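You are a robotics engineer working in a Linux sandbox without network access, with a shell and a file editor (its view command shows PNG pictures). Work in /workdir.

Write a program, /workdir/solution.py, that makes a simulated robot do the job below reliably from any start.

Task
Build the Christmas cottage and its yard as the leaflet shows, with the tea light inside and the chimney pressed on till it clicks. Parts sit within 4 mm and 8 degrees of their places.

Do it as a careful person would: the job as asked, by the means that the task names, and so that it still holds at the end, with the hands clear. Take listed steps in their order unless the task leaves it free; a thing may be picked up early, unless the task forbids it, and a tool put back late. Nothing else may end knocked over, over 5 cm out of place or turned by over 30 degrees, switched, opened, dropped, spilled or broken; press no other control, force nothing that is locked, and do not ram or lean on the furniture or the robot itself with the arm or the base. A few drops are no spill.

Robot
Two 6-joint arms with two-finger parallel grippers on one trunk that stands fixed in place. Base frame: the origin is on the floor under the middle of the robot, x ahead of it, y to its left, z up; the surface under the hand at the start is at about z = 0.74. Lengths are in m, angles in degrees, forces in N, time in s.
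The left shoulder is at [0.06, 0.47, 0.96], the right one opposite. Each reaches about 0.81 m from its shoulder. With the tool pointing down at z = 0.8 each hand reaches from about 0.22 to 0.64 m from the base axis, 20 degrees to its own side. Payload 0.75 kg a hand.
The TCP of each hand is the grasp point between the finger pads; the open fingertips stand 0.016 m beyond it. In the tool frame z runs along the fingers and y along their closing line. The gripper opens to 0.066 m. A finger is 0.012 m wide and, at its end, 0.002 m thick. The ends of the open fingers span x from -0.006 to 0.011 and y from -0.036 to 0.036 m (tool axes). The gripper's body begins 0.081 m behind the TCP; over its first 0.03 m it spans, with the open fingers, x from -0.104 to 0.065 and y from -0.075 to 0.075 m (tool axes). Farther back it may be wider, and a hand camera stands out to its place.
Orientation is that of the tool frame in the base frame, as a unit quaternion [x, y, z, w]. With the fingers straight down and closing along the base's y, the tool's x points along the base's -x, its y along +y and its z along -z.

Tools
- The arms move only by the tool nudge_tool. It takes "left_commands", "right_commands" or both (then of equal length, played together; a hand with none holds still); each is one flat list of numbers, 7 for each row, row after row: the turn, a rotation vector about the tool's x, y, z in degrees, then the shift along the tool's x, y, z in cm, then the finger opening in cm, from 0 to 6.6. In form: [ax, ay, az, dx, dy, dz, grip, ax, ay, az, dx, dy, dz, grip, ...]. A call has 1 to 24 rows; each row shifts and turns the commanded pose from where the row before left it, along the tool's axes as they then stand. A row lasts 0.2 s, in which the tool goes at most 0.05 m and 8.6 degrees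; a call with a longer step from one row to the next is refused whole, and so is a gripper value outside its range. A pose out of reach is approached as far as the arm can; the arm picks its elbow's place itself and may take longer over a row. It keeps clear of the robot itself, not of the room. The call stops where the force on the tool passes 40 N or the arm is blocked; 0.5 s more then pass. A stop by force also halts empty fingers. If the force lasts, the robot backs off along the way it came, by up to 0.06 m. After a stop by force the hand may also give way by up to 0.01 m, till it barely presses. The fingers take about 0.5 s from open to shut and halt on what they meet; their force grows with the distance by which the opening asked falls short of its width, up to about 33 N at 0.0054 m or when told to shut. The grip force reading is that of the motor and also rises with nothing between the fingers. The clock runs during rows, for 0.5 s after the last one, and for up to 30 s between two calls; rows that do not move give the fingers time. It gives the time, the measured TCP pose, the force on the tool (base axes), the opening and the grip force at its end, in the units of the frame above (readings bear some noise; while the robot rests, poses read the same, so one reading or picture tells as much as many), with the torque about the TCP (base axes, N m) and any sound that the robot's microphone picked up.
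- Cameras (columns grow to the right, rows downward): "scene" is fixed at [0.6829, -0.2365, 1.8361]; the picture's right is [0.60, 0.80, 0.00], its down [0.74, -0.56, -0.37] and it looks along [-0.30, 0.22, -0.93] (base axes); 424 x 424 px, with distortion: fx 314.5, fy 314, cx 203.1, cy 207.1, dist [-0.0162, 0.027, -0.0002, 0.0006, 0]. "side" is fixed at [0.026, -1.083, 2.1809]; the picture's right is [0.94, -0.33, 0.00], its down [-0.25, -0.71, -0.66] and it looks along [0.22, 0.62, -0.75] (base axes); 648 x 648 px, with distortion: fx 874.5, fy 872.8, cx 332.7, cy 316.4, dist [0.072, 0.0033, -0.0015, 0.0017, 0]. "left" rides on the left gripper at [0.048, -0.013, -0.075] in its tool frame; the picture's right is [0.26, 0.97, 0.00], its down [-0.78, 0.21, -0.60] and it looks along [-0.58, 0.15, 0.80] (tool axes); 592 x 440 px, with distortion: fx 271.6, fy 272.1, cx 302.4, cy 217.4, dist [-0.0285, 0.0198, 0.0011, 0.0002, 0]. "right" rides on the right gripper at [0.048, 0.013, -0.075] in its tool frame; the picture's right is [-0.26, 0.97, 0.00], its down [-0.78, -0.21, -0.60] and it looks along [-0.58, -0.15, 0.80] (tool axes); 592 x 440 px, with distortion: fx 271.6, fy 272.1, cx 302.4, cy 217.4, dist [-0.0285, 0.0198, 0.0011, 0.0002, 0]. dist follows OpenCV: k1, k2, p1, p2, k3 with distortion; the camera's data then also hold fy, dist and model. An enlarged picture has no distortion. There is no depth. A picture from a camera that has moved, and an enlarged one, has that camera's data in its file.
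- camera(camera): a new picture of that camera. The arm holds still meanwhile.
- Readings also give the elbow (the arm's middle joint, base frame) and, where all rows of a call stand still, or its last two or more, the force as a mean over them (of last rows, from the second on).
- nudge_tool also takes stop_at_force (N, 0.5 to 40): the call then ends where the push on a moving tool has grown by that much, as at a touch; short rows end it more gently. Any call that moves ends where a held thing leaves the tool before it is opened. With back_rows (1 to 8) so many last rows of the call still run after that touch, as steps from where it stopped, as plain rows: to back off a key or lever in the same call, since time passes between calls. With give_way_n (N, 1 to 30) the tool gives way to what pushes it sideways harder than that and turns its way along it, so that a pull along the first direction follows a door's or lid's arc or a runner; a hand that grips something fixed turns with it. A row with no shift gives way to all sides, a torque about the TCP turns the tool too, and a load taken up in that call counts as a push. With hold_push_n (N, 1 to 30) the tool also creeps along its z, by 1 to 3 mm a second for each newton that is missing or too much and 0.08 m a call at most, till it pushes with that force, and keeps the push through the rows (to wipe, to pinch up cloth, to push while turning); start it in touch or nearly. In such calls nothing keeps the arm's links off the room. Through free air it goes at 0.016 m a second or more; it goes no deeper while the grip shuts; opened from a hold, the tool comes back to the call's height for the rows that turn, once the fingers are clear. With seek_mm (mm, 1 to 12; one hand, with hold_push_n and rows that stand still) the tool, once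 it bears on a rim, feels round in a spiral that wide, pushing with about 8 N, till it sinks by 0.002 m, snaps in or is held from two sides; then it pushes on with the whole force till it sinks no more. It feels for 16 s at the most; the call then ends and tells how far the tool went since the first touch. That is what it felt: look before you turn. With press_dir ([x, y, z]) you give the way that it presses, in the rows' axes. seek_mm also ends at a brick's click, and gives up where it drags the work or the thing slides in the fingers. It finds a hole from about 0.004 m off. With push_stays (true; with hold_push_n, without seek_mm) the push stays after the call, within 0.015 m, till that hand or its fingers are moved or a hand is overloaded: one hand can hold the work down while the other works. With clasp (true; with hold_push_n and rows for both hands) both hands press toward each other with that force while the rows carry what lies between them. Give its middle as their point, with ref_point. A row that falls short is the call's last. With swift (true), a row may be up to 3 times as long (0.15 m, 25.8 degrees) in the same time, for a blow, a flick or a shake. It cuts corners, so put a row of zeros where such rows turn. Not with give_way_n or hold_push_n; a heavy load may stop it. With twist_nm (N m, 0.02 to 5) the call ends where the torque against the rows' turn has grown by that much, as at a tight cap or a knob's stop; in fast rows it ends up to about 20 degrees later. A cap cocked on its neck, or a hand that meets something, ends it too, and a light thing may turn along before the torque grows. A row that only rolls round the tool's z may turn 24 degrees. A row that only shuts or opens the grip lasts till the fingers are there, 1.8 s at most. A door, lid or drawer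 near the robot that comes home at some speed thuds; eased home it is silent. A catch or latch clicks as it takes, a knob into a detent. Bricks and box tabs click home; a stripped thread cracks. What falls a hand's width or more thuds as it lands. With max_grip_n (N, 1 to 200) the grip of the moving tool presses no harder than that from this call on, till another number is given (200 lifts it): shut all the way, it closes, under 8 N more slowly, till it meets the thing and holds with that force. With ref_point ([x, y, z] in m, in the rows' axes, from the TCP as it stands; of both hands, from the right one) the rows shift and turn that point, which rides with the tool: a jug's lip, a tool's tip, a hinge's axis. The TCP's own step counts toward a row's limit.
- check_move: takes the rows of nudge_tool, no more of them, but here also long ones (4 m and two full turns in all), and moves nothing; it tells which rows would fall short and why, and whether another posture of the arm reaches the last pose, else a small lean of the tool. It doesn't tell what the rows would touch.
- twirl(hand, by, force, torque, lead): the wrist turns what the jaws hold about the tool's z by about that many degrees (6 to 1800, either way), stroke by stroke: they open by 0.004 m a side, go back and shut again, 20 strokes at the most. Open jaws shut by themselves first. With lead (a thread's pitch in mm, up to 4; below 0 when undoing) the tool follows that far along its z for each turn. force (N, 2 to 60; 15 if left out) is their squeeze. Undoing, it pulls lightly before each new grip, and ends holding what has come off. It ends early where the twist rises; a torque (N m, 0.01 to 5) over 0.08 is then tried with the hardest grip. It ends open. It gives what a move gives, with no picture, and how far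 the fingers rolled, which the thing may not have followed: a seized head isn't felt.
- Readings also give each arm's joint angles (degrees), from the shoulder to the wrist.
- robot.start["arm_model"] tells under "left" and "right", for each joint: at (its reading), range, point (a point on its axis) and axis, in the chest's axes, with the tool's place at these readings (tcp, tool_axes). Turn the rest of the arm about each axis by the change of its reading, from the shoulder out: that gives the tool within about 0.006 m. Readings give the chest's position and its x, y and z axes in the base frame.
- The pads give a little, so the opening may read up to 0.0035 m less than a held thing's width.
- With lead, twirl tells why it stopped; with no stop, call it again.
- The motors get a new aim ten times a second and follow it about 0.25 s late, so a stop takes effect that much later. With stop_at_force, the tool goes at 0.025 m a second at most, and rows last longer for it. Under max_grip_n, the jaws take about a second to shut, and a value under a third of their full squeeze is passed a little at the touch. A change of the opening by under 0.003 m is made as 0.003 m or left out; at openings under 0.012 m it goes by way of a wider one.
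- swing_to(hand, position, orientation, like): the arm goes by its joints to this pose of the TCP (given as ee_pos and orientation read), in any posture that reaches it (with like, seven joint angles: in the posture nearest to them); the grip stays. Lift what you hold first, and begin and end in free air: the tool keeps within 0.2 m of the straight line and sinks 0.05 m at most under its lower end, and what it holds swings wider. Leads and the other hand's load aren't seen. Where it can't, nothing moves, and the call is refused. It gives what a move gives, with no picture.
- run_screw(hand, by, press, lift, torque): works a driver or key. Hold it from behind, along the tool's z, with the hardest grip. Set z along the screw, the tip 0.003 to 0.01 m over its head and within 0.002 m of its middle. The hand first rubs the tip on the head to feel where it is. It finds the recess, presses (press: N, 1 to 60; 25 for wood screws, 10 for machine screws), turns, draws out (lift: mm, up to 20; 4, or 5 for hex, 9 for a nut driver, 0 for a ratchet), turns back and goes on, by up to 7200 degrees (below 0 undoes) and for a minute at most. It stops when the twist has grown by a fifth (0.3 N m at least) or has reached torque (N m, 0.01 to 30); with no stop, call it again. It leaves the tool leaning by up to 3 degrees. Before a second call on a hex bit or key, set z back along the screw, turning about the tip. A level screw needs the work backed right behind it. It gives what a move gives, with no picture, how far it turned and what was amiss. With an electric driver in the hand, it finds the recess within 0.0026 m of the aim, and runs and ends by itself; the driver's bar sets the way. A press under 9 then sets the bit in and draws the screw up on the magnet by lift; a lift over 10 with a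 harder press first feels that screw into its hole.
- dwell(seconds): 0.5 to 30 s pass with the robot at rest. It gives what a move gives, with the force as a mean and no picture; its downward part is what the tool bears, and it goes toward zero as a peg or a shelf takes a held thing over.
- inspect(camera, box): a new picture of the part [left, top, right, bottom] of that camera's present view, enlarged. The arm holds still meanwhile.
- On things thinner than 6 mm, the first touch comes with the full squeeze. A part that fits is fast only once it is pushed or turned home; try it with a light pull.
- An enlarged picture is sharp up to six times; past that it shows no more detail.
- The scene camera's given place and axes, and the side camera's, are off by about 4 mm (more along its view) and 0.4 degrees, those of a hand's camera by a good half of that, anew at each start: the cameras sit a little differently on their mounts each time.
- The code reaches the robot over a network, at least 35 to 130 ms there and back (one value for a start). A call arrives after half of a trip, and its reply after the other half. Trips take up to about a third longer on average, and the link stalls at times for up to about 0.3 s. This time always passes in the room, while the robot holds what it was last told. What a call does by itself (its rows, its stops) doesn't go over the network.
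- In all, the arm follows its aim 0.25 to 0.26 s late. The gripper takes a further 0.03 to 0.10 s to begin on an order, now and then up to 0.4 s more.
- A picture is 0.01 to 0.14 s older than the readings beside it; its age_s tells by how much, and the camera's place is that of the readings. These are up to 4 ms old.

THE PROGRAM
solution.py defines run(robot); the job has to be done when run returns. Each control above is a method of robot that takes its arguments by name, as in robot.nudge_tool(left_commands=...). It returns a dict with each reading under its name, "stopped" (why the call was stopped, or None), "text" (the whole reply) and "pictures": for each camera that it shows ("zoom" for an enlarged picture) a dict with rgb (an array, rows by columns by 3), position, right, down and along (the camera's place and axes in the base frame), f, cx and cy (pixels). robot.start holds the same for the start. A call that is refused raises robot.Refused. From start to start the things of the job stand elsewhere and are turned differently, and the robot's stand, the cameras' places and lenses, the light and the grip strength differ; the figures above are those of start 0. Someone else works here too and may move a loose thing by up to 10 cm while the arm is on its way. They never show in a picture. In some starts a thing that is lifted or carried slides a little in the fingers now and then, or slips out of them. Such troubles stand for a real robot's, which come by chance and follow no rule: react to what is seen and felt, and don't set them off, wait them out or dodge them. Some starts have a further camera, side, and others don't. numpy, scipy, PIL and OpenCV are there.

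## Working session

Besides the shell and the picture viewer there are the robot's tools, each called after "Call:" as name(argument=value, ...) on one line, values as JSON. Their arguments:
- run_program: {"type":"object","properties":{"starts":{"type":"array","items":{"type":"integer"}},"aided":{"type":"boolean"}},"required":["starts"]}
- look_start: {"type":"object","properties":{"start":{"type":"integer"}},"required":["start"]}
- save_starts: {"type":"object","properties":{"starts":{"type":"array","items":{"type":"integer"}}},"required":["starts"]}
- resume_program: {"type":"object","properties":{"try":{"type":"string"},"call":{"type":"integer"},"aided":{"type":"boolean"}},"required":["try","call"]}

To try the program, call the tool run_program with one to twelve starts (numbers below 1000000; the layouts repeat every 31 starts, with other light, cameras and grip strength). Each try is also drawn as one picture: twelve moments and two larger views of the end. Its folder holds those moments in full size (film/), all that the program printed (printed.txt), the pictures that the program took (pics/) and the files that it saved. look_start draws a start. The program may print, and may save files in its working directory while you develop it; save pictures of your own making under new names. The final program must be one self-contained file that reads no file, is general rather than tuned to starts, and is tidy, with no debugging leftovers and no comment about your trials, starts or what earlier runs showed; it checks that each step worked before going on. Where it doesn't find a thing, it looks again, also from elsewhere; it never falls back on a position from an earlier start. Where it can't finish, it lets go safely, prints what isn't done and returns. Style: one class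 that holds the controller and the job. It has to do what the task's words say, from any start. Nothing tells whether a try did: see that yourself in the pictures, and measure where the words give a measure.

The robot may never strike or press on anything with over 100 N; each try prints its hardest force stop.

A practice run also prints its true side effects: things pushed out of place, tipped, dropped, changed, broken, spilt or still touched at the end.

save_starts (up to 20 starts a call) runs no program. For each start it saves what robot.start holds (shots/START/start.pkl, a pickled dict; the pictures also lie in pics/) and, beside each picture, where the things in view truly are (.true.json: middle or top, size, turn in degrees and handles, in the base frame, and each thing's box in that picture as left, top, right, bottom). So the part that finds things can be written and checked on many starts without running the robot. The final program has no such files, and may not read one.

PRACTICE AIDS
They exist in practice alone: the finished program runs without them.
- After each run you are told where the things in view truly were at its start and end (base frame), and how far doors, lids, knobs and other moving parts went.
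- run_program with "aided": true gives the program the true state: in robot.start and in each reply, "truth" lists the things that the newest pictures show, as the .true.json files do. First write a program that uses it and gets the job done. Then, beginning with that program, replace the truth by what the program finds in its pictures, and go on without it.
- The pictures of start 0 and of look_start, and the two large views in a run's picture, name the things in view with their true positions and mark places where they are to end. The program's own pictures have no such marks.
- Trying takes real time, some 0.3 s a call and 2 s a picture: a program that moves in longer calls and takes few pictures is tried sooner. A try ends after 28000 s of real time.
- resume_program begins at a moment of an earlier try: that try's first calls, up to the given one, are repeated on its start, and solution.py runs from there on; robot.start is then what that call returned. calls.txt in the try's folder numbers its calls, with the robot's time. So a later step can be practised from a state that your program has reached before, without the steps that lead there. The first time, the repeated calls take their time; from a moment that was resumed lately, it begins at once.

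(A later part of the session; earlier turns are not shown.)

```bash
cd /workdir && ls . src dev runs bak && wc -l src/*.py
```

```text
.:
bak
dev
pics
runs
shots
solution.py
src
src_old
start0
v

bak:
ctx5_start.tgz
ctx6a.tgz
ctx7a.tgz
ctx7b.tgz
ctx8a.tgz
ctx9a.tgz

dev:
an1.py
an2.py
build.py
cal0.pkl
cal1.py
cal2.py
cal3.py
cam.py
col.py
cu.py
devkit.py
dv.py
ed.py
ev.py
exp1.py
exp10.py
exp11.py
exp12.py
exp13.py
exp14.py
exp15.py
exp16.py
exp17.py
exp2.py
exp3.py
exp4.py
exp5.py
exp6.py
exp7.py
exp8.py
exp9.py
fitfinger.py
fitshape.py
fs2.py
kin.py
lag.py
lay.py
leaf.py
lg
lr
m1.py
m2.py
m3.py
m4.py
m5.py
m6.py
m7.py
ov.py
pins.py
pl.py
pl2.py
pl3.py
pl4.py
plot.py
resume.txt
s0.pkl
scene0.py
shp.py
sm
sv.py
sv2.py
sv3.py
t1.py
t2.py
t20.py
t21.py
t22.py
t23.py
t24.py
t25.py
t26.py
t27.py
t28.py
t29.py
t3.py
t4.py
t5.py
t6.py
t7.py
t8.py
t9.py
taps.py
taps2.py
util.py

runs:
002_start0
003_start0
004_start0
005_start0
006_start0
007_start0
008_start0
009_start0
010_start0
011_start0
012_start2
013_start0
014_start0
014_start1
014_start10
014_start12
014_start14
014_start3
014_start4
014_start5
014_start8
014_start9
015_start14
015_start4
016_start0
017_start0
018_start0
019_start0
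020_start0
021_start0
022_start0
023_start1
023_start4
023_start5
023_start8
023_start9
024_start6
024_start9
025_start0
025_start10
025_start12
025_start14
025_start2
025_start3
025_start6
025_start7
026_start7
026_start9
027_start0
027_start10
027_start11
027_start13
027_start14
027_start15
027_start3
027_start7

src:
a_geom.py
b_shapes.py
c_vision.py
d_control.py
e_plan.py
f_find.py
g_handle.py
h_job.py
   143 src/a_geom.py
   242 src/b_shapes.py
   322 src/c_vision.py
   429 src/d_control.py
   265 src/e_plan.py
   226 src/f_find.py
   202 src/g_handle.py
   233 src/h_job.py
  2062 total
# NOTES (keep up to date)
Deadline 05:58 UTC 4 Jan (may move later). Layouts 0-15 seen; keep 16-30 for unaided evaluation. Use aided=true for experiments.
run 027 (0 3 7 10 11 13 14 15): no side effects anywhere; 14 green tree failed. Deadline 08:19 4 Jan
```

```bash
cd /workdir && cat src/a_geom.py src/b_shapes.py
```

```text
"""Builds the Christmas cottage kit with two arms."""
from contextlib import suppress
from itertools import islice
from types import SimpleNamespace as Record

import cv2
import numpy as np
from scipy import linalg, ndimage
from scipy.spatial import ConvexHull
from scipy.spatial.transform import Rotation

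MM = 0.001
DEG = np.pi / 180
X, Y, Z = np.eye(3)


# ---------------------------------------------------------------- poses

def turn(vector):
    """The rotation matrix of a rotation vector."""
    return cv2.Rodrigues(np.asarray(vector, float))[0]


def turn_of(matrix):
    """The rotation vector of a rotation matrix."""
    return Rotation.from_matrix(matrix).as_rotvec()


def pose(rotation=None, position=(0, 0, 0)):
    result = np.eye(4)
    if rotation is not None:
        result[:3, :3] = rotation
    result[:3, 3] = position
    return result


def flat(x, y, z=0.0, yaw=0.0):
    """An upright pose, from millimetres and degrees."""
    return pose(turn(Z * yaw * DEG), np.array([x, y, z]) * MM)


def inverse(frame):
    return pose(frame[:3, :3].T, -frame[:3, :3].T @ frame[:3, 3])


def carry(frame, points):
    return np.asarray(points) @ frame[:3, :3].T + frame[:3, 3]


def shifted(frame, by):
    return pose(frame[:3, :3], frame[:3, 3] + by)


def twisted(frame, twist):
    """The frame shifted by twist[:3] and turned about its own origin by twist[3:]."""
    return pose(turn(twist[3:]) @ frame[:3, :3], frame[:3, 3] + twist[:3])


def twist_between(first, second):
    return np.r_[second[:3, 3] - first[:3, 3], turn_of(second[:3, :3] @ first[:3, :3].T)]


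def norm(vector):
    return np.linalg.norm(vector, axis=-1)


def unit(vector):
    return vector / (norm(vector)[..., None] + 1e-12)


def tip_over(first, second):
    """The shortest rotation that takes one direction into another."""
    axis = np.cross(first, second)
    return turn(unit(axis) * np.arctan2(norm(axis), first @ second))


def lever(offset):
    """The matrix that refers a twist to a point which lies at this offset."""
    result = np.eye(6)
    result[:3, 3:] = np.cross(np.eye(3), offset).T
    return result


def both(rotation):
    """The matrix that turns both halves of a twist."""
    return np.kron(np.eye(2), rotation)


def between(first, second, share):
    return twisted(first, share * twist_between(first, second))


def yaw_of(frame):
    return np.arctan2(frame[1, 0], frame[0, 0])


# ---------------------------------------------------------------- the arms' kinematics

SIDE = {"left": 1, "right": -1}
UPPER_ARM = np.array([0.05955, 0, 0.3])
FOREARM, HAND = 0.3, 0.1997
JOINT_LOW = np.array([-175, -104, 2, -175, -105, -175]) * DEG
JOINT_HIGH = np.array([175, 70, 178, 175, 126, 175]) * DEG
DOWN = np.diag([-1.0, 1.0, -1.0])


def shoulder(hand):
    return np.array([0.06, 0.47 * SIDE[hand], 0.96])


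def chain(hand, joints):
    """The tool's pose, and each joint's point and axis."""
    upward = -SIDE[hand] * Z
    rotation, position, points, axes = np.eye(3), shoulder(hand), [], []
    for angle, axis, link in zip(joints, (upward, Y, Y, upward, Y, upward),
                                 (0 * Z, UPPER_ARM, FOREARM * Z, 0 * Z, 0 * Z, HAND * Z)):
        points.append(position)
        axes.append(rotation @ axis)
        rotation = rotation @ turn(axis * angle)
        position = position + rotation @ link
    return pose(rotation, position), np.array(points), np.array(axes)


def tool_at(hand, joints):
    return chain(hand, joints)[0]


def joints_for(hand, tool):
    """The elbow-up joint angles for a tool pose, or None where it is too far."""
    sign, upper = -SIDE[hand], norm(UPPER_ARM)
    wrist = tool[:3, 3] - HAND * tool[:3, 2] - shoulder(hand)
    cosine = (wrist @ wrist - upper ** 2 - FOREARM ** 2) / (2 * upper * FOREARM)
    if abs(cosine) > 1:
        return None
    bend, crank = np.arccos(cosine), np.arctan2(UPPER_ARM[0], UPPER_ARM[2])
    waist = np.arctan2(wrist[1], wrist[0])
    lift = (np.arctan2(norm(wrist[:2]), wrist[2]) - crank
            - np.arctan2(FOREARM * np.sin(bend), upper + FOREARM * cosine))
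    rest = (turn(Z * waist) @ turn(Y * (lift + bend + crank))).T @ tool[:3, :3]
    return np.array([sign * waist, lift, bend + crank, sign * np.arctan2(rest[1, 2], rest[0, 2]),
                     np.arccos(np.clip(rest[2, 2], -1, 1)), sign * np.arctan2(rest[2, 1], -rest[2, 0])])


# ---------------------------------------------------------------- shapes, in millimetres

COLOURS = {
    "hand": (56, 56, 56), "table": (110, 122, 110), "board": (148, 132, 112), "snow": (198, 198, 198),
    "floor": (189, 167, 134), "stone": (153, 148, 142), "hole": (33, 33, 33), "brass": (174, 150, 108),
    "walnut": (87, 68, 59), "pane": (165, 136, 82), "door": (98, 46, 40), "slate": (91, 102, 94),
    "pine": (150, 128, 98), "wax": (200, 198, 188), "flame": (190, 162, 100), "brick": (152, 87, 74),
    "iron": (65, 63, 63), "tip": (52, 52, 52), "green": (62, 78, 64), "pink": (139, 98, 96), "red": (102, 54, 52),
    "board side": (84, 73, 63), "snow side": (122, 122, 121),
}
MATERIAL = {name: index for index, name in enumerate(COLOURS)}
PALETTE = np.array(list(COLOURS.values()), float)
BRISTLY = [MATERIAL[name] for name in ("green", "pink", "red")]
SHADED = [MATERIAL[name] for name in ("board side", "snow side")]


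def solid(material, corners, traced=True):
    """A convex body: its bounding planes, its triangles, and points along its edges."""
    corners = np.asarray(corners, float) * MM
    hull = ConvexHull(corners)
    _, first, face = np.unique(np.round(hull.equations, 6) + 0.0, axis=0, return_index=True, return_inverse=True)
    planes, marks = hull.equations[first], []
    for index, triangle in enumerate(hull.simplices):
        for corner, other in enumerate(hull.neighbors[index]):
            if other > index and face[other] != face[index]:
                start, end = corners[np.delete(triangle, corner)]
                length = norm(end - start)
                count = int(np.ceil(length / (1.5 * MM)))
                marks += [np.r_[start + (end - start) * (step + 0.5) / count, (end - start) / length,
                                planes[face[index], :3], planes[face[other], :3], length / count,
                                MATERIAL[material]] for step in range(count)]
    low, high = corners.min(0), corners.max(0)
    return Record(material=MATERIAL[material], planes=planes, corners=corners[hull.vertices], low=low, high=high,
                  middle=(low + high) / 2, radius=norm(corners - (low + high) / 2).max(), marks=np.array(marks),
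                  triangles=corners[hull.simplices], normals=hull.equations[:, :3], area=hull.area, traced=traced)


def outside(body, points):
    """About how far points lie outside a convex body."""
    return (points @ body.planes[:, :3].T + body.planes[:, 3]).max(-1)


def patches(solids, count=240):
    """Samples of the outer surface, as rows of: point, normal times area, material."""
    rows, random, whole = [], np.random.default_rng(0), sum(body.area for body in solids)
    for body in solids:
        number = max(int(count * body.area / whole), 4)
        sizes = np.cumsum(norm(np.cross(*np.diff(body.triangles, axis=1).transpose(1, 0, 2))))
        chosen = np.searchsorted(sizes, (np.arange(number) + 0.5) / number * sizes[-1])
        points = np.einsum("nk,nkd->nd", random.dirichlet(np.ones(3), number), body.triangles[chosen])
        bare = np.all([outside(other, points + 0.05 * MM * body.normals[chosen]) > 0 for other in solids], 0)
        rows.append(np.c_[points, body.normals[chosen] * body.area / number, np.full(number, body.material)][bare])
    return np.vstack(rows)


def box(material, xs, ys, zs, traced=True):
    return solid(material, [(x, y, z) for x in xs for y in ys for z in zs], traced)


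def lathe(material, profile, x=0.0, y=0.0, sides=24, traced=True):
    """A body of revolution, from (radius, height) pairs."""
    angles = (np.arange(sides) + 0.5) * 2 * np.pi / sides
    return solid(material, [(x + r * np.cos(a), y + r * np.sin(a), z) for r, z in profile for a in angles], traced)


def ball(material, radius, height):
    return lathe(material, [(radius * np.cos(a), height + radius * np.sin(a)) for a in np.arange(-80, 81, 16) * DEG])


def peg(radius, x=0.0, material="pine"):
    return lathe(material, [(radius - 1, -12), (radius, -11), (radius, 0)], x, sides=16)


def bore(radius, x, y):
    return lathe("hole", [(radius, 0), (radius, 0.1)], x, y, sides=16)


def socket(x, y):
    return box("hole", (x - 5.2, x + 5.2), (y - 5.2, y + 5.2), (0, 0.1))


def slab(material, outline, thickness):
    """A flat body, from its outline in x and z."""
    return solid(material, [(x, side * thickness / 2, z) for x, z in outline for side in (-1, 1)])


def shape(*solids):
    marks = np.vstack([body.marks for body in solids if body.traced] or [np.zeros((0, 14))])
    skin = np.vstack([body.corners for body in solids] + [body.marks[:, :3] for body in solids])
    skin = skin[np.unique(np.round(skin / (3 * MM)), axis=0, return_index=True)[1]]
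    middle = (skin.min(0) + skin.max(0)) / 2
    return Record(solids=solids, points=marks[:, 0:3], along=marks[:, 3:6], faces=(marks[:, 6:9], marks[:, 9:12]),
                  length=marks[:, 12], material=marks[:, 13].astype(int),
                  lot=np.arange(len(marks)) * 0.6180339887 % 1, skin=skin, middle=middle,
                  radius=norm(skin - middle).max(), middles=np.array([body.middle for body in solids]),
                  radii=np.array([body.radius for body in solids]), patches=patches(solids))


def plate(material, outline, thickness):
    """A board. Its sides are mostly in shade, and only the edges of its top are sharp."""
    return (solid(material, [(x, y, z) for x, y in outline for z in (-0.1, 0)]),
            solid(material + " side", [(x, y, z) for x, y in outline for z in (-thickness, -0.1)], False))


def window(x, z, width=16.6, height=24.6):
    return [box(material, (x - width / 2 + rim, x + width / 2 - rim), (-depth, depth),
                (z - height / 2 + rim, z + height / 2 - rim)) for material, rim, depth in (("iron", 0, 2.1), ("pane", 1, 2.2))]


def flange(xs, ys):
    """A strip beside a post's groove, whose mouth flares."""
    return solid("walnut", [(x, y, z) for x in xs for y in ys for z in (0, 65)]
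                 + [(np.sign(x) * max(abs(x), 4.4), np.sign(y) * max(abs(y), 4.4), 70) for x in xs for y in ys])


def tree(colour, radius, height):
    return shape(peg(3.5), lathe("pine", [(11, 0), (11, 13.5)]), lathe("pine", [(2, 13.5), (2, 18.5)], sides=6),
                 lathe(colour, [(radius, 18.5), (1.5, height)]))


SOCKETS = [(-53, -2), (53, -2), (53, 72), (-53, 72)]
YARD_HOLES = {"green tree": (-103, 62), "pink tree": (-100, -20), "red tree": (103, 55),
              "snowman": (92, -35), "lamp": (-35, -48)}
BOARD_HOLES = {"green tree": (-90, 95), "pink tree": (-5, 95), "red tree": (80, 95),
               "snowman": (-15, 0), "lamp": (-90, 0)}
OUTLINE = [(sx * x, sy * y) for x, y in ((130, 94), (122, 102)) for sx in (-1, 1) for sy in (-1, 1)]
SQUARE = [(x, y) for x in (-135, 135) for y in (-140, 140)]
STONE = [(10.3 * np.sin(a), -8 * np.cos(a)) for a in np.arange(7) * 2 * np.pi / 7]

FINGER = np.array([(x, y, z) for xs, ys, z in (((-3, 10), (-0.5, 2.5), 17.5), ((-19, 24), (2, 21), -32),
                                               ((-26, 33), (3, 29), -58), ((-22, 28), (3, 29), -90))
                   for x in xs for y in ys])
FINGERTIP = np.array([(-1.2, 0, 17.2), (8.8, 0, 17.2), (-1.2, 1.4, 17.2), (8.8, 1.4, 17.2),
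                      (-17.3, 4.2, -30), (22.3, 4.2, -30), (-17.3, 19.8, -30), (18.75, 19.8, -30)])


def fingertip(side):
    body = solid("tip", FINGERTIP * [1, side, 1])
    body.marks = body.marks[body.marks[:, 2] > -24 * MM]
    return shape(body)


SHAPES = {
    "finger": shape(solid("hand", FINGER, False)),
    "other finger": shape(solid("hand", FINGER * [1, -1, 1], False)),
    "fingertip": fingertip(1), "other fingertip": fingertip(-1),
    "palm": shape(box("hand", (-28, 30), (-76, 76), (-135, -81), False),
                  box("hand", (-106, -28), (-25, 25), (-165, -88), False),
                  box("hand", (-35, 35), (-36, 36), (-240, -135), False)),
    "lens": shape(box("hand", (30, 67), (-29, 29), (-102, -68), False)),
    "forearm": shape(box("hand", (-32, 32), (-32, 32), (-330, 30), False)),
    "backdrop": shape(box("table", (-900, 900), (-900, 900), (200, 220), False)),
    "base": shape(
        *plate("snow", OUTLINE, 20),
        box("floor", (-44, 44), (7, 63), (0, 0.1)),
        lathe("brass", [(23.5, 0), (23.5, 5)], 0, 35),
        *[solid("stone", [(x + u, y + v, z) for u, v in STONE for z in (0, 0.1)])
          for x, y in ((2, -20), (-2, -42), (2, -64), (-2, -86))],
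        *[socket(x, y) for x, y in SOCKETS],
        *[bore(3.8, x, y) for x, y in YARD_HOLES.values()],
        *[bore(3.4, x, -86) for x in (-86, -30, 30, 86)]),
    "rack": shape(*plate("board", SQUARE, 18), *[socket(x, -110) for x in (-100, -34, 32, 98)]),
    "board": shape(*plate("board", SQUARE, 18),
                   *[bore(3.8, x, y) for x, y in BOARD_HOLES.values()],
                   *[bore(3.4, x, y) for x in (47, 103) for y in (-50, -105)]),
    "post": shape(box("walnut", (-9, 4), (-9, 4), (0, 70)), flange((4, 9), (-9, -2.4)), flange((-9, -2.4), (4, 9)),
                  flange((2.4, 9), (2.4, 9)), box("pine", (-4.9, 4.9), (-4.9, 4.9), (-15, 0))),
    "gable": shape(slab("snow", [(-32.2, 0), (32.2, 0), (32.2, 83), (0, 108.2), (-32.2, 83)], 4),
                   *window(0, 37), *window(0, 77.7, 13.6, 13.6)),
    "window wall": shape(box("snow", (-48, 48), (-2, 2), (0, 70)),
                         *[body for x in (-28, 0, 28) for body in window(x, 37)]),
    "door wall": shape(box("snow", (-48, 48), (-2, 2), (0, 70)), box("door", (-11, 11), (-2.5, 2.5), (1.5, 47.5)),
                       *[body for x in (-29, 29) for body in window(x, 37)]),
    "roof": shape(*[solid("slate", [(x, side * y, z) for x in (-70, 70) for y, z in ((58.4, 0), (60.6, 3.5), (0, 50.7), (0, 45.5))])
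                    for side in (-1, 1)],
                  box("walnut", (-70, 70), (-7, 7), (45.5, 60.5)), lathe("pine", [(3.5, 60.5), (3.5, 71.5), (2.5, 72.5)], sides=16)),
    "chimney": shape(lathe("brick", [(8.5, 0), (8.5, 26.5)]), lathe("snow", [(10.5, 26.5), (10.5, 31)]),
                     lathe("hole", [(4, -0.1), (4, 0)], sides=12, traced=False)),
    "tea light": shape(lathe("wax", [(19, 0), (19, 18)]),
                       lathe("flame", [(3, 18), (4.3, 24), (1, 36)], sides=12)),
    "green tree": tree("green", 17.6, 105), "red tree": tree("red", 15.8, 85), "pink tree": tree("pink", 15.6, 68),
    "snowman": shape(peg(3.5), ball("snow", 16, 15), ball("snow", 11.5, 38), lathe("red", [(10.5, 28), (10.5, 32)]),
                     lathe("iron", [(11, 47), (11, 49)]), lathe("iron", [(7, 49), (7.5, 60)])),
    "lamp": shape(peg(3.5, material="iron"), lathe("iron", [(8, 0), (7, 12), (3, 18)]),
                  lathe("iron", [(2.7, 18), (2.7, 60.2)], sides=12), lathe("flame", [(6, 60.2), (8.2, 76.2)]),
                  lathe("iron", [(9.5, 76.2), (9.5, 78.4), (1.5, 85)])),
    "fence": shape(*[box("pine", (x - 4.25, x + 4.25), (-4.25, 4.25), (0, 36)) for x in (-28, 28)],
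                   *[slab("pine", [(x - 3.4, 2), (x + 3.4, 2), (x + 3.4, 28.6), (x, 34.3), (x - 3.4, 28.6)], 5.7) for x in (-14, 0, 14)],
                   *[box("pine", (-36, 36), (-1.2, 1.2), (z - 2, z + 2)) for z in (9, 22.4)],
                   peg(3, -28), peg(3, 28)),
}


def thing(kind, frame, name=None):
    return Record(kind=kind, name=name or kind, shape=SHAPES[kind], pose=frame)


def fixture(body):
    """A part of the room. Only the points of other things are tried against it."""
    return Record(kind="room", name="room", pose=np.eye(4), shape=Record(
        solids=[body], skin=body.corners, middle=body.middle, radius=body.radius, middles=body.middle[None],
        radii=np.array([body.radius])))


def moved(item, frame):
    return Record(kind=item.kind, name=item.name, shape=item.shape, pose=frame)


def fingers(tool, opening):
    return [thing("finger", tool @ pose(None, Y * opening / 2)),
            thing("other finger", tool @ pose(None, -Y * opening / 2))]


def arm_things(hand, tool, opening):
    """The fingers, the palm, the forearm and the camera of an arm whose tool is there."""
    wrist = tool[:3, 3] - HAND * tool[:3, 2]
    joints = joints_for(hand, tool)
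    elbow = shoulder(hand) if joints is None else chain(hand, joints)[1][2]
    return fingers(tool, opening) + [thing("palm", tool), thing("forearm", pose(tip_over(Z, unit(wrist - elbow)), wrist)),
                                     thing("lens", tool)]


def gap(first, second, limit):
    """About how far apart two groups of things are, up to a limit."""
    for one in first:
        for other in second:
            if (norm(carry(one.pose, one.shape.middle) - carry(other.pose, other.shape.middle))
                    > one.shape.radius + other.shape.radius + limit):
                continue
            for hull, probe in ((one, other), (other, one)):
                points = carry(inverse(hull.pose) @ probe.pose, probe.shape.skin)
                low, high = points.min(0), points.max(0)
                for body in hull.shape.solids:
                    if np.all(low < body.high + limit) and np.all(high > body.low - limit):
                        near = points[np.all((points < body.high + limit) & (points > body.low - limit), 1)]
                        if len(near):
                            limit = min(limit, outside(body, near).min())
                            if limit <= 0:
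                                return limit
    return limit
```

```bash
cd /workdir && tar czf bak/ctx10a.tgz src dev/*.py && cat src/c_vision.py
```

```text
# ---------------------------------------------------------------- seeing

def view_of(picture):
    """A picture with its camera's data. The pose's axes are right, down and along."""
    left, _, right = np.linalg.svd(np.array([picture["right"], picture["down"], picture["along"]]).T)
    return Record(rgb=np.asarray(picture["rgb"], np.float32), pose=pose(left @ right, picture["position"]),
                  focal=np.array([picture["f"], picture.get("fy", picture["f"])]),
                  centre=np.array([picture["cx"], picture["cy"]]), dist=np.array(picture["dist"]) if "dist" in picture else None,
                  size=np.array(np.shape(picture["rgb"])[1::-1]), hands=[])


def project(view, points):
    local = (points - view.pose[:3, 3]) @ view.pose[:3, :3]
    plane = local[..., :2] / np.maximum(local[..., 2:], 1e-4)
    if view.dist is not None:
        k1, k2, p1, p2, k3 = view.dist
        x, y = plane[..., 0], plane[..., 1]
        r = np.minimum(x * x + y * y, 2.5)
        gain = 1 + r * (k1 + r * (k2 + r * k3))
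        plane = np.stack([x * gain + 2 * p1 * x * y + p2 * (r + 2 * x * x),
                          y * gain + 2 * p2 * x * y + p1 * (r + 2 * y * y)], -1)
    return plane * view.focal + view.centre


def in_view(view, pixels, border=2):
    return np.all((pixels >= border) & (pixels <= view.size - 1 - border), -1)


def colours_at(image, pixels):
    """Interpolated colours at an array of pixels with at least two leading dimensions."""
    rows = np.ascontiguousarray(np.clip(pixels, -9, 9999).reshape(len(pixels), -1, 2), np.float32)
    return cv2.remap(image, rows, None, cv2.INTER_LINEAR,
                     borderMode=cv2.BORDER_REPLICATE).reshape(pixels.shape[:-1] + image.shape[2:])


def cast(things, eye, rays):
    """How far each ray goes, and the material that it meets (-1 for none)."""
    depth, material = np.full(len(rays), np.inf), np.full(len(rays), -1)
    for item in things:
        toward = carry(item.pose, item.shape.middle) - eye
        passing = np.flatnonzero(toward @ toward - (rays @ toward) ** 2 < (item.shape.radius + 0.003) ** 2)
        if not len(passing):
            continue
        origin, local = carry(inverse(item.pose), eye), rays[passing] @ item.pose[:3, :3]
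        toward = item.shape.middles - origin
        near = (toward ** 2).sum(1)[:, None] - (toward @ local.T) ** 2 < item.shape.radii[:, None] ** 2
        for index in np.flatnonzero(near.any(1)):
            body, chosen = item.shape.solids[index], passing[near[index]]
            slope = body.planes[:, :3] @ local[near[index]].T
            reach = -(body.planes[:, :3] @ origin + body.planes[:, 3])[:, None] / np.where(np.abs(slope) < 1e-9, 1e-9, slope)
            enter = np.where(slope < 0, reach, -np.inf).max(0)
            leave = np.where(slope >= 0, reach, np.inf).min(0)
            hit = (enter < leave) & (enter > 0) & (enter < depth[chosen])
            depth[chosen[hit]], material[chosen[hit]] = enter[hit], body.material
    return depth, material


def outline(view, things, targets, spacing=4.0):
    """Points on the targets' visible edges, with the colours to be expected on their two sides."""
    eye, found = view.pose[:3, 3], []
    for index, item in enumerate(targets):
        model = item.shape
        sight = carry(inverse(item.pose), eye) - model.points
        front = [(face * sight).sum(1) > 0 for face in model.faces]
        seen = model.length * norm(np.cross(model.along, unit(sight))) * view.focal[0] / norm(sight)
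        keep = (front[0] != front[1]) & (model.lot * spacing < seen)
        found.append(np.c_[carry(item.pose, model.points[keep]), model.along[keep] @ item.pose[:3, :3].T,
                           model.material[keep], np.full(keep.sum(), index)])
    found = np.vstack(found)
    found = found[in_view(view, project(view, found[:, :3]), 4) & ((found[:, :3] - eye) @ view.pose[:3, 2] > 0.02)]
    points, own = found[:, :3], found[:, 6].astype(int)
    distance, rays = norm(points - eye), unit(points - eye)
    across = unit(np.cross(rays, found[:, 3:6]))
    step = 1.2 / view.focal[0] * across
    depth, material = cast(things + view.hands, eye, unit(np.vstack([rays - step, rays + step, rays - 3 * step, rays + 3 * step, rays])))
    depth, material = depth.reshape(5, -1), material.reshape(5, -1)
    expected, unknown = PALETTE[material[:2]], material[:2] <= 0
    if unknown.any():
        expected[unknown] = colours_at(view.rgb, project(view, eye + rays + [-6 * step, 6 * step]))[unknown]
    contrast = np.log(expected[1] + 20) - np.log(expected[0] + 20)
    below = project(view, points - 0.01 * Z)
    side, top = colours_at(view.rgb, np.array([below, 2 * project(view, points) - below])).sum(2) if len(points) else (0, 0)
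    keep = ((material[:2] == own).any(0) & ((material[:4] > 0) | (depth[:4] > distance + 5 * MM)).all(0)
            & (norm(contrast) > 0.12 + 0.3 * unknown.any(0)) & (depth[4] > distance - 1.5 * MM)
            & ~(np.isin(material[:2], SHADED).any(0) & (side > 0.87 * top)))
    points = points - np.outer(own == MATERIAL["hole"], Z * 1.2 * MM)
    pixel = np.maximum(distance / view.focal[0], np.isin(own, BRISTLY) * MM)
    return Record(points=points[keep], across=across[keep], pixel=pixel[keep], contrast=contrast[keep],
                  step=(expected[1] - expected[0])[keep], owner=found[keep, 7].astype(int))


def edge_slopes(edges, targets, directions):
    """How far the targets' twists take each edge point along a direction of its own."""
    origins = np.array([item.pose[:3, 3] for item in targets])[edges.owner]
    slopes = np.zeros((len(origins), len(targets), 6))
    slopes[np.arange(len(origins)), edges.owner] = np.c_[directions, np.cross(edges.points - origins, directions)]
    return slopes.reshape(len(origins), 6 * len(targets))


def hue_of(colours):
    return colours - colours.mean(-1, keepdims=True)


def agreement(steps, contrast, strictness):
    """The part of each step of colour that goes the way of the contrast, less a share of the rest."""
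    agreeing = (steps * unit(contrast)).sum(-1)
    return agreeing - strictness * np.sqrt(np.maximum((steps ** 2).sum(-1) - agreeing ** 2, 0))


def find_edges(view, edges, reach):
    """For each edge point: how many pixels across it the picture's edge lies, and how sure that is.

    An edge counts if it has the expected contrast, or else, as the light may undo that, the expected change of hue.
    """
    pixels = project(view, edges.points)
    stride = project(view, edges.points + edges.across * edges.pixel[:, None]) - pixels
    sideways = stride[:, ::-1] * [1, -1]
    offsets = np.arange(-np.ceil(reach) - 4, np.ceil(reach) + 4.1, 0.5)
    grid = (pixels[:, None, None] + offsets[:, None, None] * stride[:, None, None]
            + np.array([-1.2, 0, 1.2])[:, None] * sideways[:, None, None])
    profile = colours_at(view.rgb, grid).mean(2)
    slope = 2 * ndimage.gaussian_filter1d(profile, 1.8, axis=1, order=1, mode="nearest")
    relative = slope / (ndimage.gaussian_filter1d(profile, 3, axis=1, mode="nearest") + 20)
    contrast = edges.contrast[:, None]
    hue = hue_of(contrast)
    strength = np.clip([agreement(relative, contrast, 0.4) / (0.14 * norm(contrast)),
                        (agreement(hue_of(relative), hue, 0.4) - 0.004) / (0.14 * norm(hue) + 0.01) * (norm(hue) > 0.05)], 0, 1)
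    rise = np.array([(slope * unit(edges.step)[:, None]).sum(2), norm(slope + hue_of(slope))])
    peak = (rise >= np.roll(rise, 1, 2)) & (rise > np.roll(rise, -1, 2)) & (np.abs(offsets) <= reach)
    share = np.clip(rise / np.maximum((rise * peak).max(2, keepdims=True), 1e-6), 0, 1)
    strength[1] *= 0.7
    merit = peak * strength * np.sqrt(share) * np.exp(-(offsets / reach) ** 2)
    way, rows = merit.max(2).argmax(0), np.arange(len(pixels))
    best = np.clip(merit[way, rows].argmax(1), 1, len(offsets) - 2)
    low, top, high = (rise[way, rows, best + shift] for shift in (-1, 0, 1))
    offset = offsets[best] + 0.25 * np.clip((high - low) / np.maximum(2 * top - low - high, 1e-6), -1, 1)
    return offset, strength[way, rows, best] ** 2 * (merit[way, rows, best] > 0.1) * in_view(view, pixels, 3)


def align(views, others, targets, spread, start, reaches):
    """Twists the targets, within their joint covariance, till their edges lie on the pictures' edges.

    Gives the twists, their new covariance, and for each target how many edge points were to be seen and found.
    """
    stiffness, change = linalg.block_diag(np.linalg.inv(spread), 1 / 0.3 ** 2), np.r_[start, 0]
    for reach in reaches:
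        placed = [moved(item, twisted(item.pose, twist)) for item, twist in zip(targets, change[:-1].reshape(-1, 6))]
        rows = [np.zeros((0, len(change) + 3))]
        for view in views:
            edges = outline(view, others + placed, placed)
            if len(edges.points):
                slopes = edge_slopes(edges, placed, edges.across / edges.pixel[:, None])
                offset, sure = find_edges(view, edges, reach)
                rows.append(np.c_[slopes, np.sign(edges.step.sum(1)), offset + slopes @ change[:-1], sure, edges.owner])
        rows = np.vstack(rows)
        slopes, (offset, sure, owner) = rows[:, :-3], rows[:, -3:].T
        for width in np.geomspace(reach, max(reach / 4, 1.0), 5):
            weight = sure / (1 + ((offset - slopes @ change) / width) ** 2) ** 2 / (1.5 * width) ** 2
            system = slopes.T @ (slopes * weight[:, None]) + stiffness
            change = np.linalg.solve(system, slopes.T @ (weight * offset))
    hits = (sure > 0.1) & (np.abs(offset - slopes @ change) < 1.6)
    seen, found = (np.bincount(owner.astype(int), weights, len(targets)) for weights in (None, hits))
    return Record(change=change[:-1], spread=np.linalg.inv(system)[:-1, :-1], seen=seen, found=found)


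def search(view, others, targets, spread, trials=3000):
    """The targets' twists, within their joint covariance, at which their edges agree best with the picture."""
    edges = outline(view, others + targets, targets)
    if len(edges.points) < 6:
        return np.zeros(len(spread))
    edges = Record(**{name: values[::len(edges.points) // 250 + 1] for name, values in vars(edges).items()})
    root = np.linalg.cholesky(spread)
    slopes = edge_slopes(edges, targets, edges.across / edges.pixel[:, None]) @ root
    power, axes = np.linalg.eigh(slopes.T @ slopes / len(slopes))
    sizes = np.sqrt(np.maximum(power[-6:], 1e-9))
    axes, pixels = root @ axes[:, -6:] / sizes, project(view, edges.points)
    rates = np.stack([project(view, edges.points + MM * axis) - pixels for axis in np.eye(3)], -1) / MM
    drift = np.stack([edge_slopes(edges, targets, rates[:, row]) @ axes for row in (0, 1)], 1)
    stride = np.einsum("nij,nj->ni", rates, edges.across * edges.pixel[:, None])
    spans, best, step = 3 * sizes, np.zeros((1, 6)), np.inf
    while step > 2 and spans.max() > 3:
        step = 2.0
        while np.prod(2 * (spans // step) + 1) * len(best) > trials:
            step *= 1.1
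        tries = (best[:, None] + lattice(*zip(np.eye(6) * step, (spans // step).astype(int)))).reshape(-1, 6)
        image = np.log(cv2.GaussianBlur(view.rgb, (0, 0), 0.7 * step) + 20)
        places = pixels + (drift @ tries.T).transpose(2, 0, 1)
        rise = colours_at(image, places + 1.2 * step * stride) - colours_at(image, places - 1.2 * step * stride)
        scores = np.clip(agreement(rise, edges.contrast, 0.7) / (0.6 * norm(edges.contrast)), 0, 1).mean(1)
        best = tries[np.argsort(-scores * np.exp(-norm(tries / sizes) ** 2 / 80))[:4]]
        spans = np.minimum(spans, 0.7 * step)
    return axes @ best[0]


def lattice(*steps):
    """All sums of whole multiples of some twists, each given as (twist, greatest multiple)."""
    counts = np.meshgrid(*[np.arange(-count, count + 1) for _, count in steps])
    return sum(count.reshape(-1, 1) * np.asarray(twist) for count, (twist, _) in zip(counts, steps))


def spread_of(shift, angle):
    """A covariance, from millimetres and degrees (each one number or one for each axis)."""
    return np.diag(np.r_[np.ones(3) * shift * MM, np.ones(3) * angle * DEG] ** 2)



# ---------------------------------------------------------------- finding things by their colours

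HUE_AXES = np.array([[0.333, 0.333, 0.333], [0.707, 0, -0.707], [-0.408, 0.816, -0.408]], np.float32)
BEARINGS = unit(Rotation.create_group("I").apply([0.3, 0.15, 1]))


def evidence(view, things, step=2):
    """For each material: how much better it explains each pixel than the known things do, from -1 to 1."""
    pixels = np.stack(np.meshgrid(*[np.arange(0.0, size, step) for size in view.size]), -1)
    lens = np.array([[view.focal[0], 0, view.centre[0]], [0, view.focal[1], view.centre[1]], [0, 0, 1]])
    plane = cv2.undistortPoints(pixels.reshape(-1, 1, 2), lens, view.dist)[:, 0]
    depth, material = (values.reshape(pixels.shape[:2]) for values in
                       cast(things + view.hands, view.pose[:3, 3], unit(np.c_[plane, np.ones(len(plane))]) @ view.pose[:3, :3].T))
    colour, palette = np.log(cv2.GaussianBlur(view.rgb, (0, 0), 0.8)[::step, ::step] + 20), np.log(PALETTE + 20, dtype=np.float32)
    green = np.where(material > 0, colour @ [-1, 2, -1], -1)
    table = np.median(colour[green > np.percentile(green[material > 0], 82)], axis=0)
    colour, palette = (colour - table + palette[MATERIAL["table"]]) @ HUE_AXES.T, palette @ HUE_AXES.T
    light, warmth, verdure = (colour[..., axis, None] - palette[:, axis] for axis in range(3))
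    tinge = (warmth ** 2 + verdure ** 2) / (0.025 + 0.15 * norm(palette[:, 1:])) ** 2
    own_light, own_tinge = (np.take_along_axis(values, np.maximum(material, 0)[..., None], -1)[..., 0] for values in (light, tinge))
    plain = (material > 0) * np.exp(-own_tinge / 2 - (own_light / 0.4) ** 2)
    shade = ndimage.gaussian_filter(plain * own_light, 15) / (ndimage.gaussian_filter(plain, 15) + 0.02)
    cost = np.log1p(((light - shade[..., None]) / 0.22) ** 2 + tinge)
    known = np.full(depth.shape, 2.2)
    for index in np.unique(material[material > 0]):
        known = np.where(ndimage.maximum_filter(material == index, 5), np.minimum(known, cost[..., index]), known)
    gain = np.clip(known[..., None] - cost, -1, 1)
    gain[cost[..., MATERIAL["hand"]] < known] *= 0.2
    return Record(view=view, step=step, gain=gain, cost=cost, 
                  depth=np.where(ndimage.maximum_filter(material == 0, 7) | (material < 0), 0, depth))


def cells(proof, points):
    """Where points lie in the evidence, and whether they are in plain view there."""
    pixels = project(proof.view, points)
    column, row = np.moveaxis((np.clip(pixels, 0, proof.view.size - 2) / proof.step + 0.5).astype(int), -1, 0)
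    return row, column, in_view(proof.view, pixels) & (norm(points - proof.view.pose[:3, 3]) < proof.depth[row, column] + 0.01)


def surface_of(members, most=400):
    """Samples of some things' surface about its middle, in the first one's frame, and from which bearings they show."""
    members = [moved(member, inverse(members[0].pose) @ member.pose) for member in members]
    rows = np.vstack([np.c_[carry(member.pose, rows[:, :3]), rows[:, 3:6] @ member.pose[:3, :3].T, rows[:, 6]]
                      for member in members for rows in [member.shape.patches]])
    marks = np.cumsum(norm(rows[:, 3:6]) ** 0.5)
    chosen, counts = np.unique(np.searchsorted(marks, np.linspace(0, marks[-1], most)), return_counts=True)
    points, areas = rows[chosen, :3], rows[chosen, 3:6] * (counts / norm(rows[chosen, 3:6]) ** 0.5 * marks[-1] / most)[:, None]
    bare = [(cast(members, eye, unit(points - eye))[0] > norm(points - eye) - 2 * MM) | (areas @ eye < 0) for eye in 2 * BEARINGS]
    middle = np.average(points, 0, norm(areas))
    return Record(middle=middle, points=points - middle, areas=areas, material=rows[chosen, 6].astype(int), bare=np.array(bare))


def fitness(proofs, surface, turns, places, every=1, least=-1):
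    """For each pose of a surface: the area that speaks for it less that which speaks against, and all that shows."""
    points = surface.points[::every] @ turns.transpose(0, 2, 1) + places[:, None]
    scores, areas = 0, 0
    for proof in proofs:
        toward = np.einsum("nij,ni->nj", turns, unit(proof.view.pose[:3, 3] - places))
        row, column, plain = cells(proof, points)
        area = np.maximum(toward @ surface.areas[::every].T, 0) * (plain & surface.bare[(toward @ BEARINGS.T).argmax(1), ::every])
        scores = scores + (area * np.maximum(proof.gain[row, column, surface.material[::every]], least)).sum(1)
        areas = areas + area.sum(1)
    return scores, areas


def ground(supports, points):
    """The height of the table or the board under each point."""
    height = np.zeros(points.shape[:-1])
    for item in supports:
        top, local = item.shape.solids[0], carry(inverse(item.pose), points)[..., :2]
        over = np.all((local > top.low[:2]) & (local < top.high[:2]), -1)
        height = np.maximum(height, over * (item.pose[2, 3] + top.high[2]))
    return height


def likely_poses(proofs, members, supports, region, stances, least):
    """The most likely poses of a thing that rests somewhere in a region, best first, each with its score."""
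    random, model, surface = np.random.default_rng(0), members[0].shape, surface_of(members)
    skin = model.skin[np.r_[np.unique((model.skin @ BEARINGS.T).argmax(0)), 0:len(model.skin):len(model.skin) // 30]]
    skin, pace = skin - surface.middle, max(model.radius / 6, 6 * MM)

    def rated(turns, spots, sinks, every=1):
        spots = np.c_[spots, np.zeros(len(spots))]
        points = skin @ turns.transpose(0, 2, 1) + spots[:, None]
        floor = ground(supports, spots)
        spots[:, 2] = (ground(supports, points) - points[..., 2]).max(1) - sinks
        scores, areas = fitness(proofs, surface, turns, spots, every, least)
        perched = np.where(turns[:, 2, 2] > 0.9999, 0.012, spots[:, 2] - floor)
        return spots, scores - 5 * perched * np.abs(scores), scores / (areas + 1e-9)

    grid = np.stack(np.meshgrid(*[np.arange(low, high, pace) for low, high in region], [0], indexing="ij"), -1).squeeze(2)
    grid[..., 2] = ground(supports, grid) + min(-skin[:, 2].min(), 0.025)
    rough, _ = fitness(proofs, surface, np.tile(np.eye(3), (grid.size // 3, 1, 1)), grid.reshape(-1, 3), 8, 0)
    rough = ndimage.gaussian_filter(rough.reshape(grid.shape[:2]), 1).ravel()
    found, grid, faint = [], grid.reshape(-1, 3)[:, :2], 0.3 * rough.max()
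    for _ in range(10):
        if rough.max() <= faint:
            break
        peak = grid[rough.argmax()]
        rough[norm(grid - peak) < 2.6 * pace] = 0
        turns, sinks = (np.repeat(values, 8, 0) for values in stances)
        spots = peak + random.normal(size=(len(turns), 2)) * pace
        scores = rated(turns, spots, sinks, 4)[1].reshape(-1, 8)
        ranking = np.argsort(-scores.max(1))
        best = np.union1d(ranking[:8], ranking[stances[0][ranking, 2, 2] > 0.9999][:2])
        best, rows = 8 * best + scores[best].argmax(1), 24 * np.arange(len(best))
        for scale in np.geomspace(1.2, 0.12, 9):
            turns, spots, sinks = (np.repeat(values[best], 24, 0) for values in (turns, spots, sinks))
            noise = random.normal(size=(len(turns), 5)) * scale * (np.arange(len(turns)) % 24 > 0)[:, None]
            noise[:, 2:4] *= turns[:, 2:, 2] < 0.9999
            turns, spots = Rotation.from_rotvec(noise[:, 2:] * 12 * DEG).as_matrix() @ turns, spots + noise[:, :2] * pace
            places, scores, shares = rated(turns, spots, sinks, 2 if scale > 0.4 else 1)
            best = rows + scores.reshape(-1, 24).argmax(1)
        found += [Record(pose=pose(turns[row], places[row] - turns[row] @ surface.middle), score=scores[row], share=shares[row])
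                  for row in best]
    return sorted(found, key=lambda option: -option.score)
```

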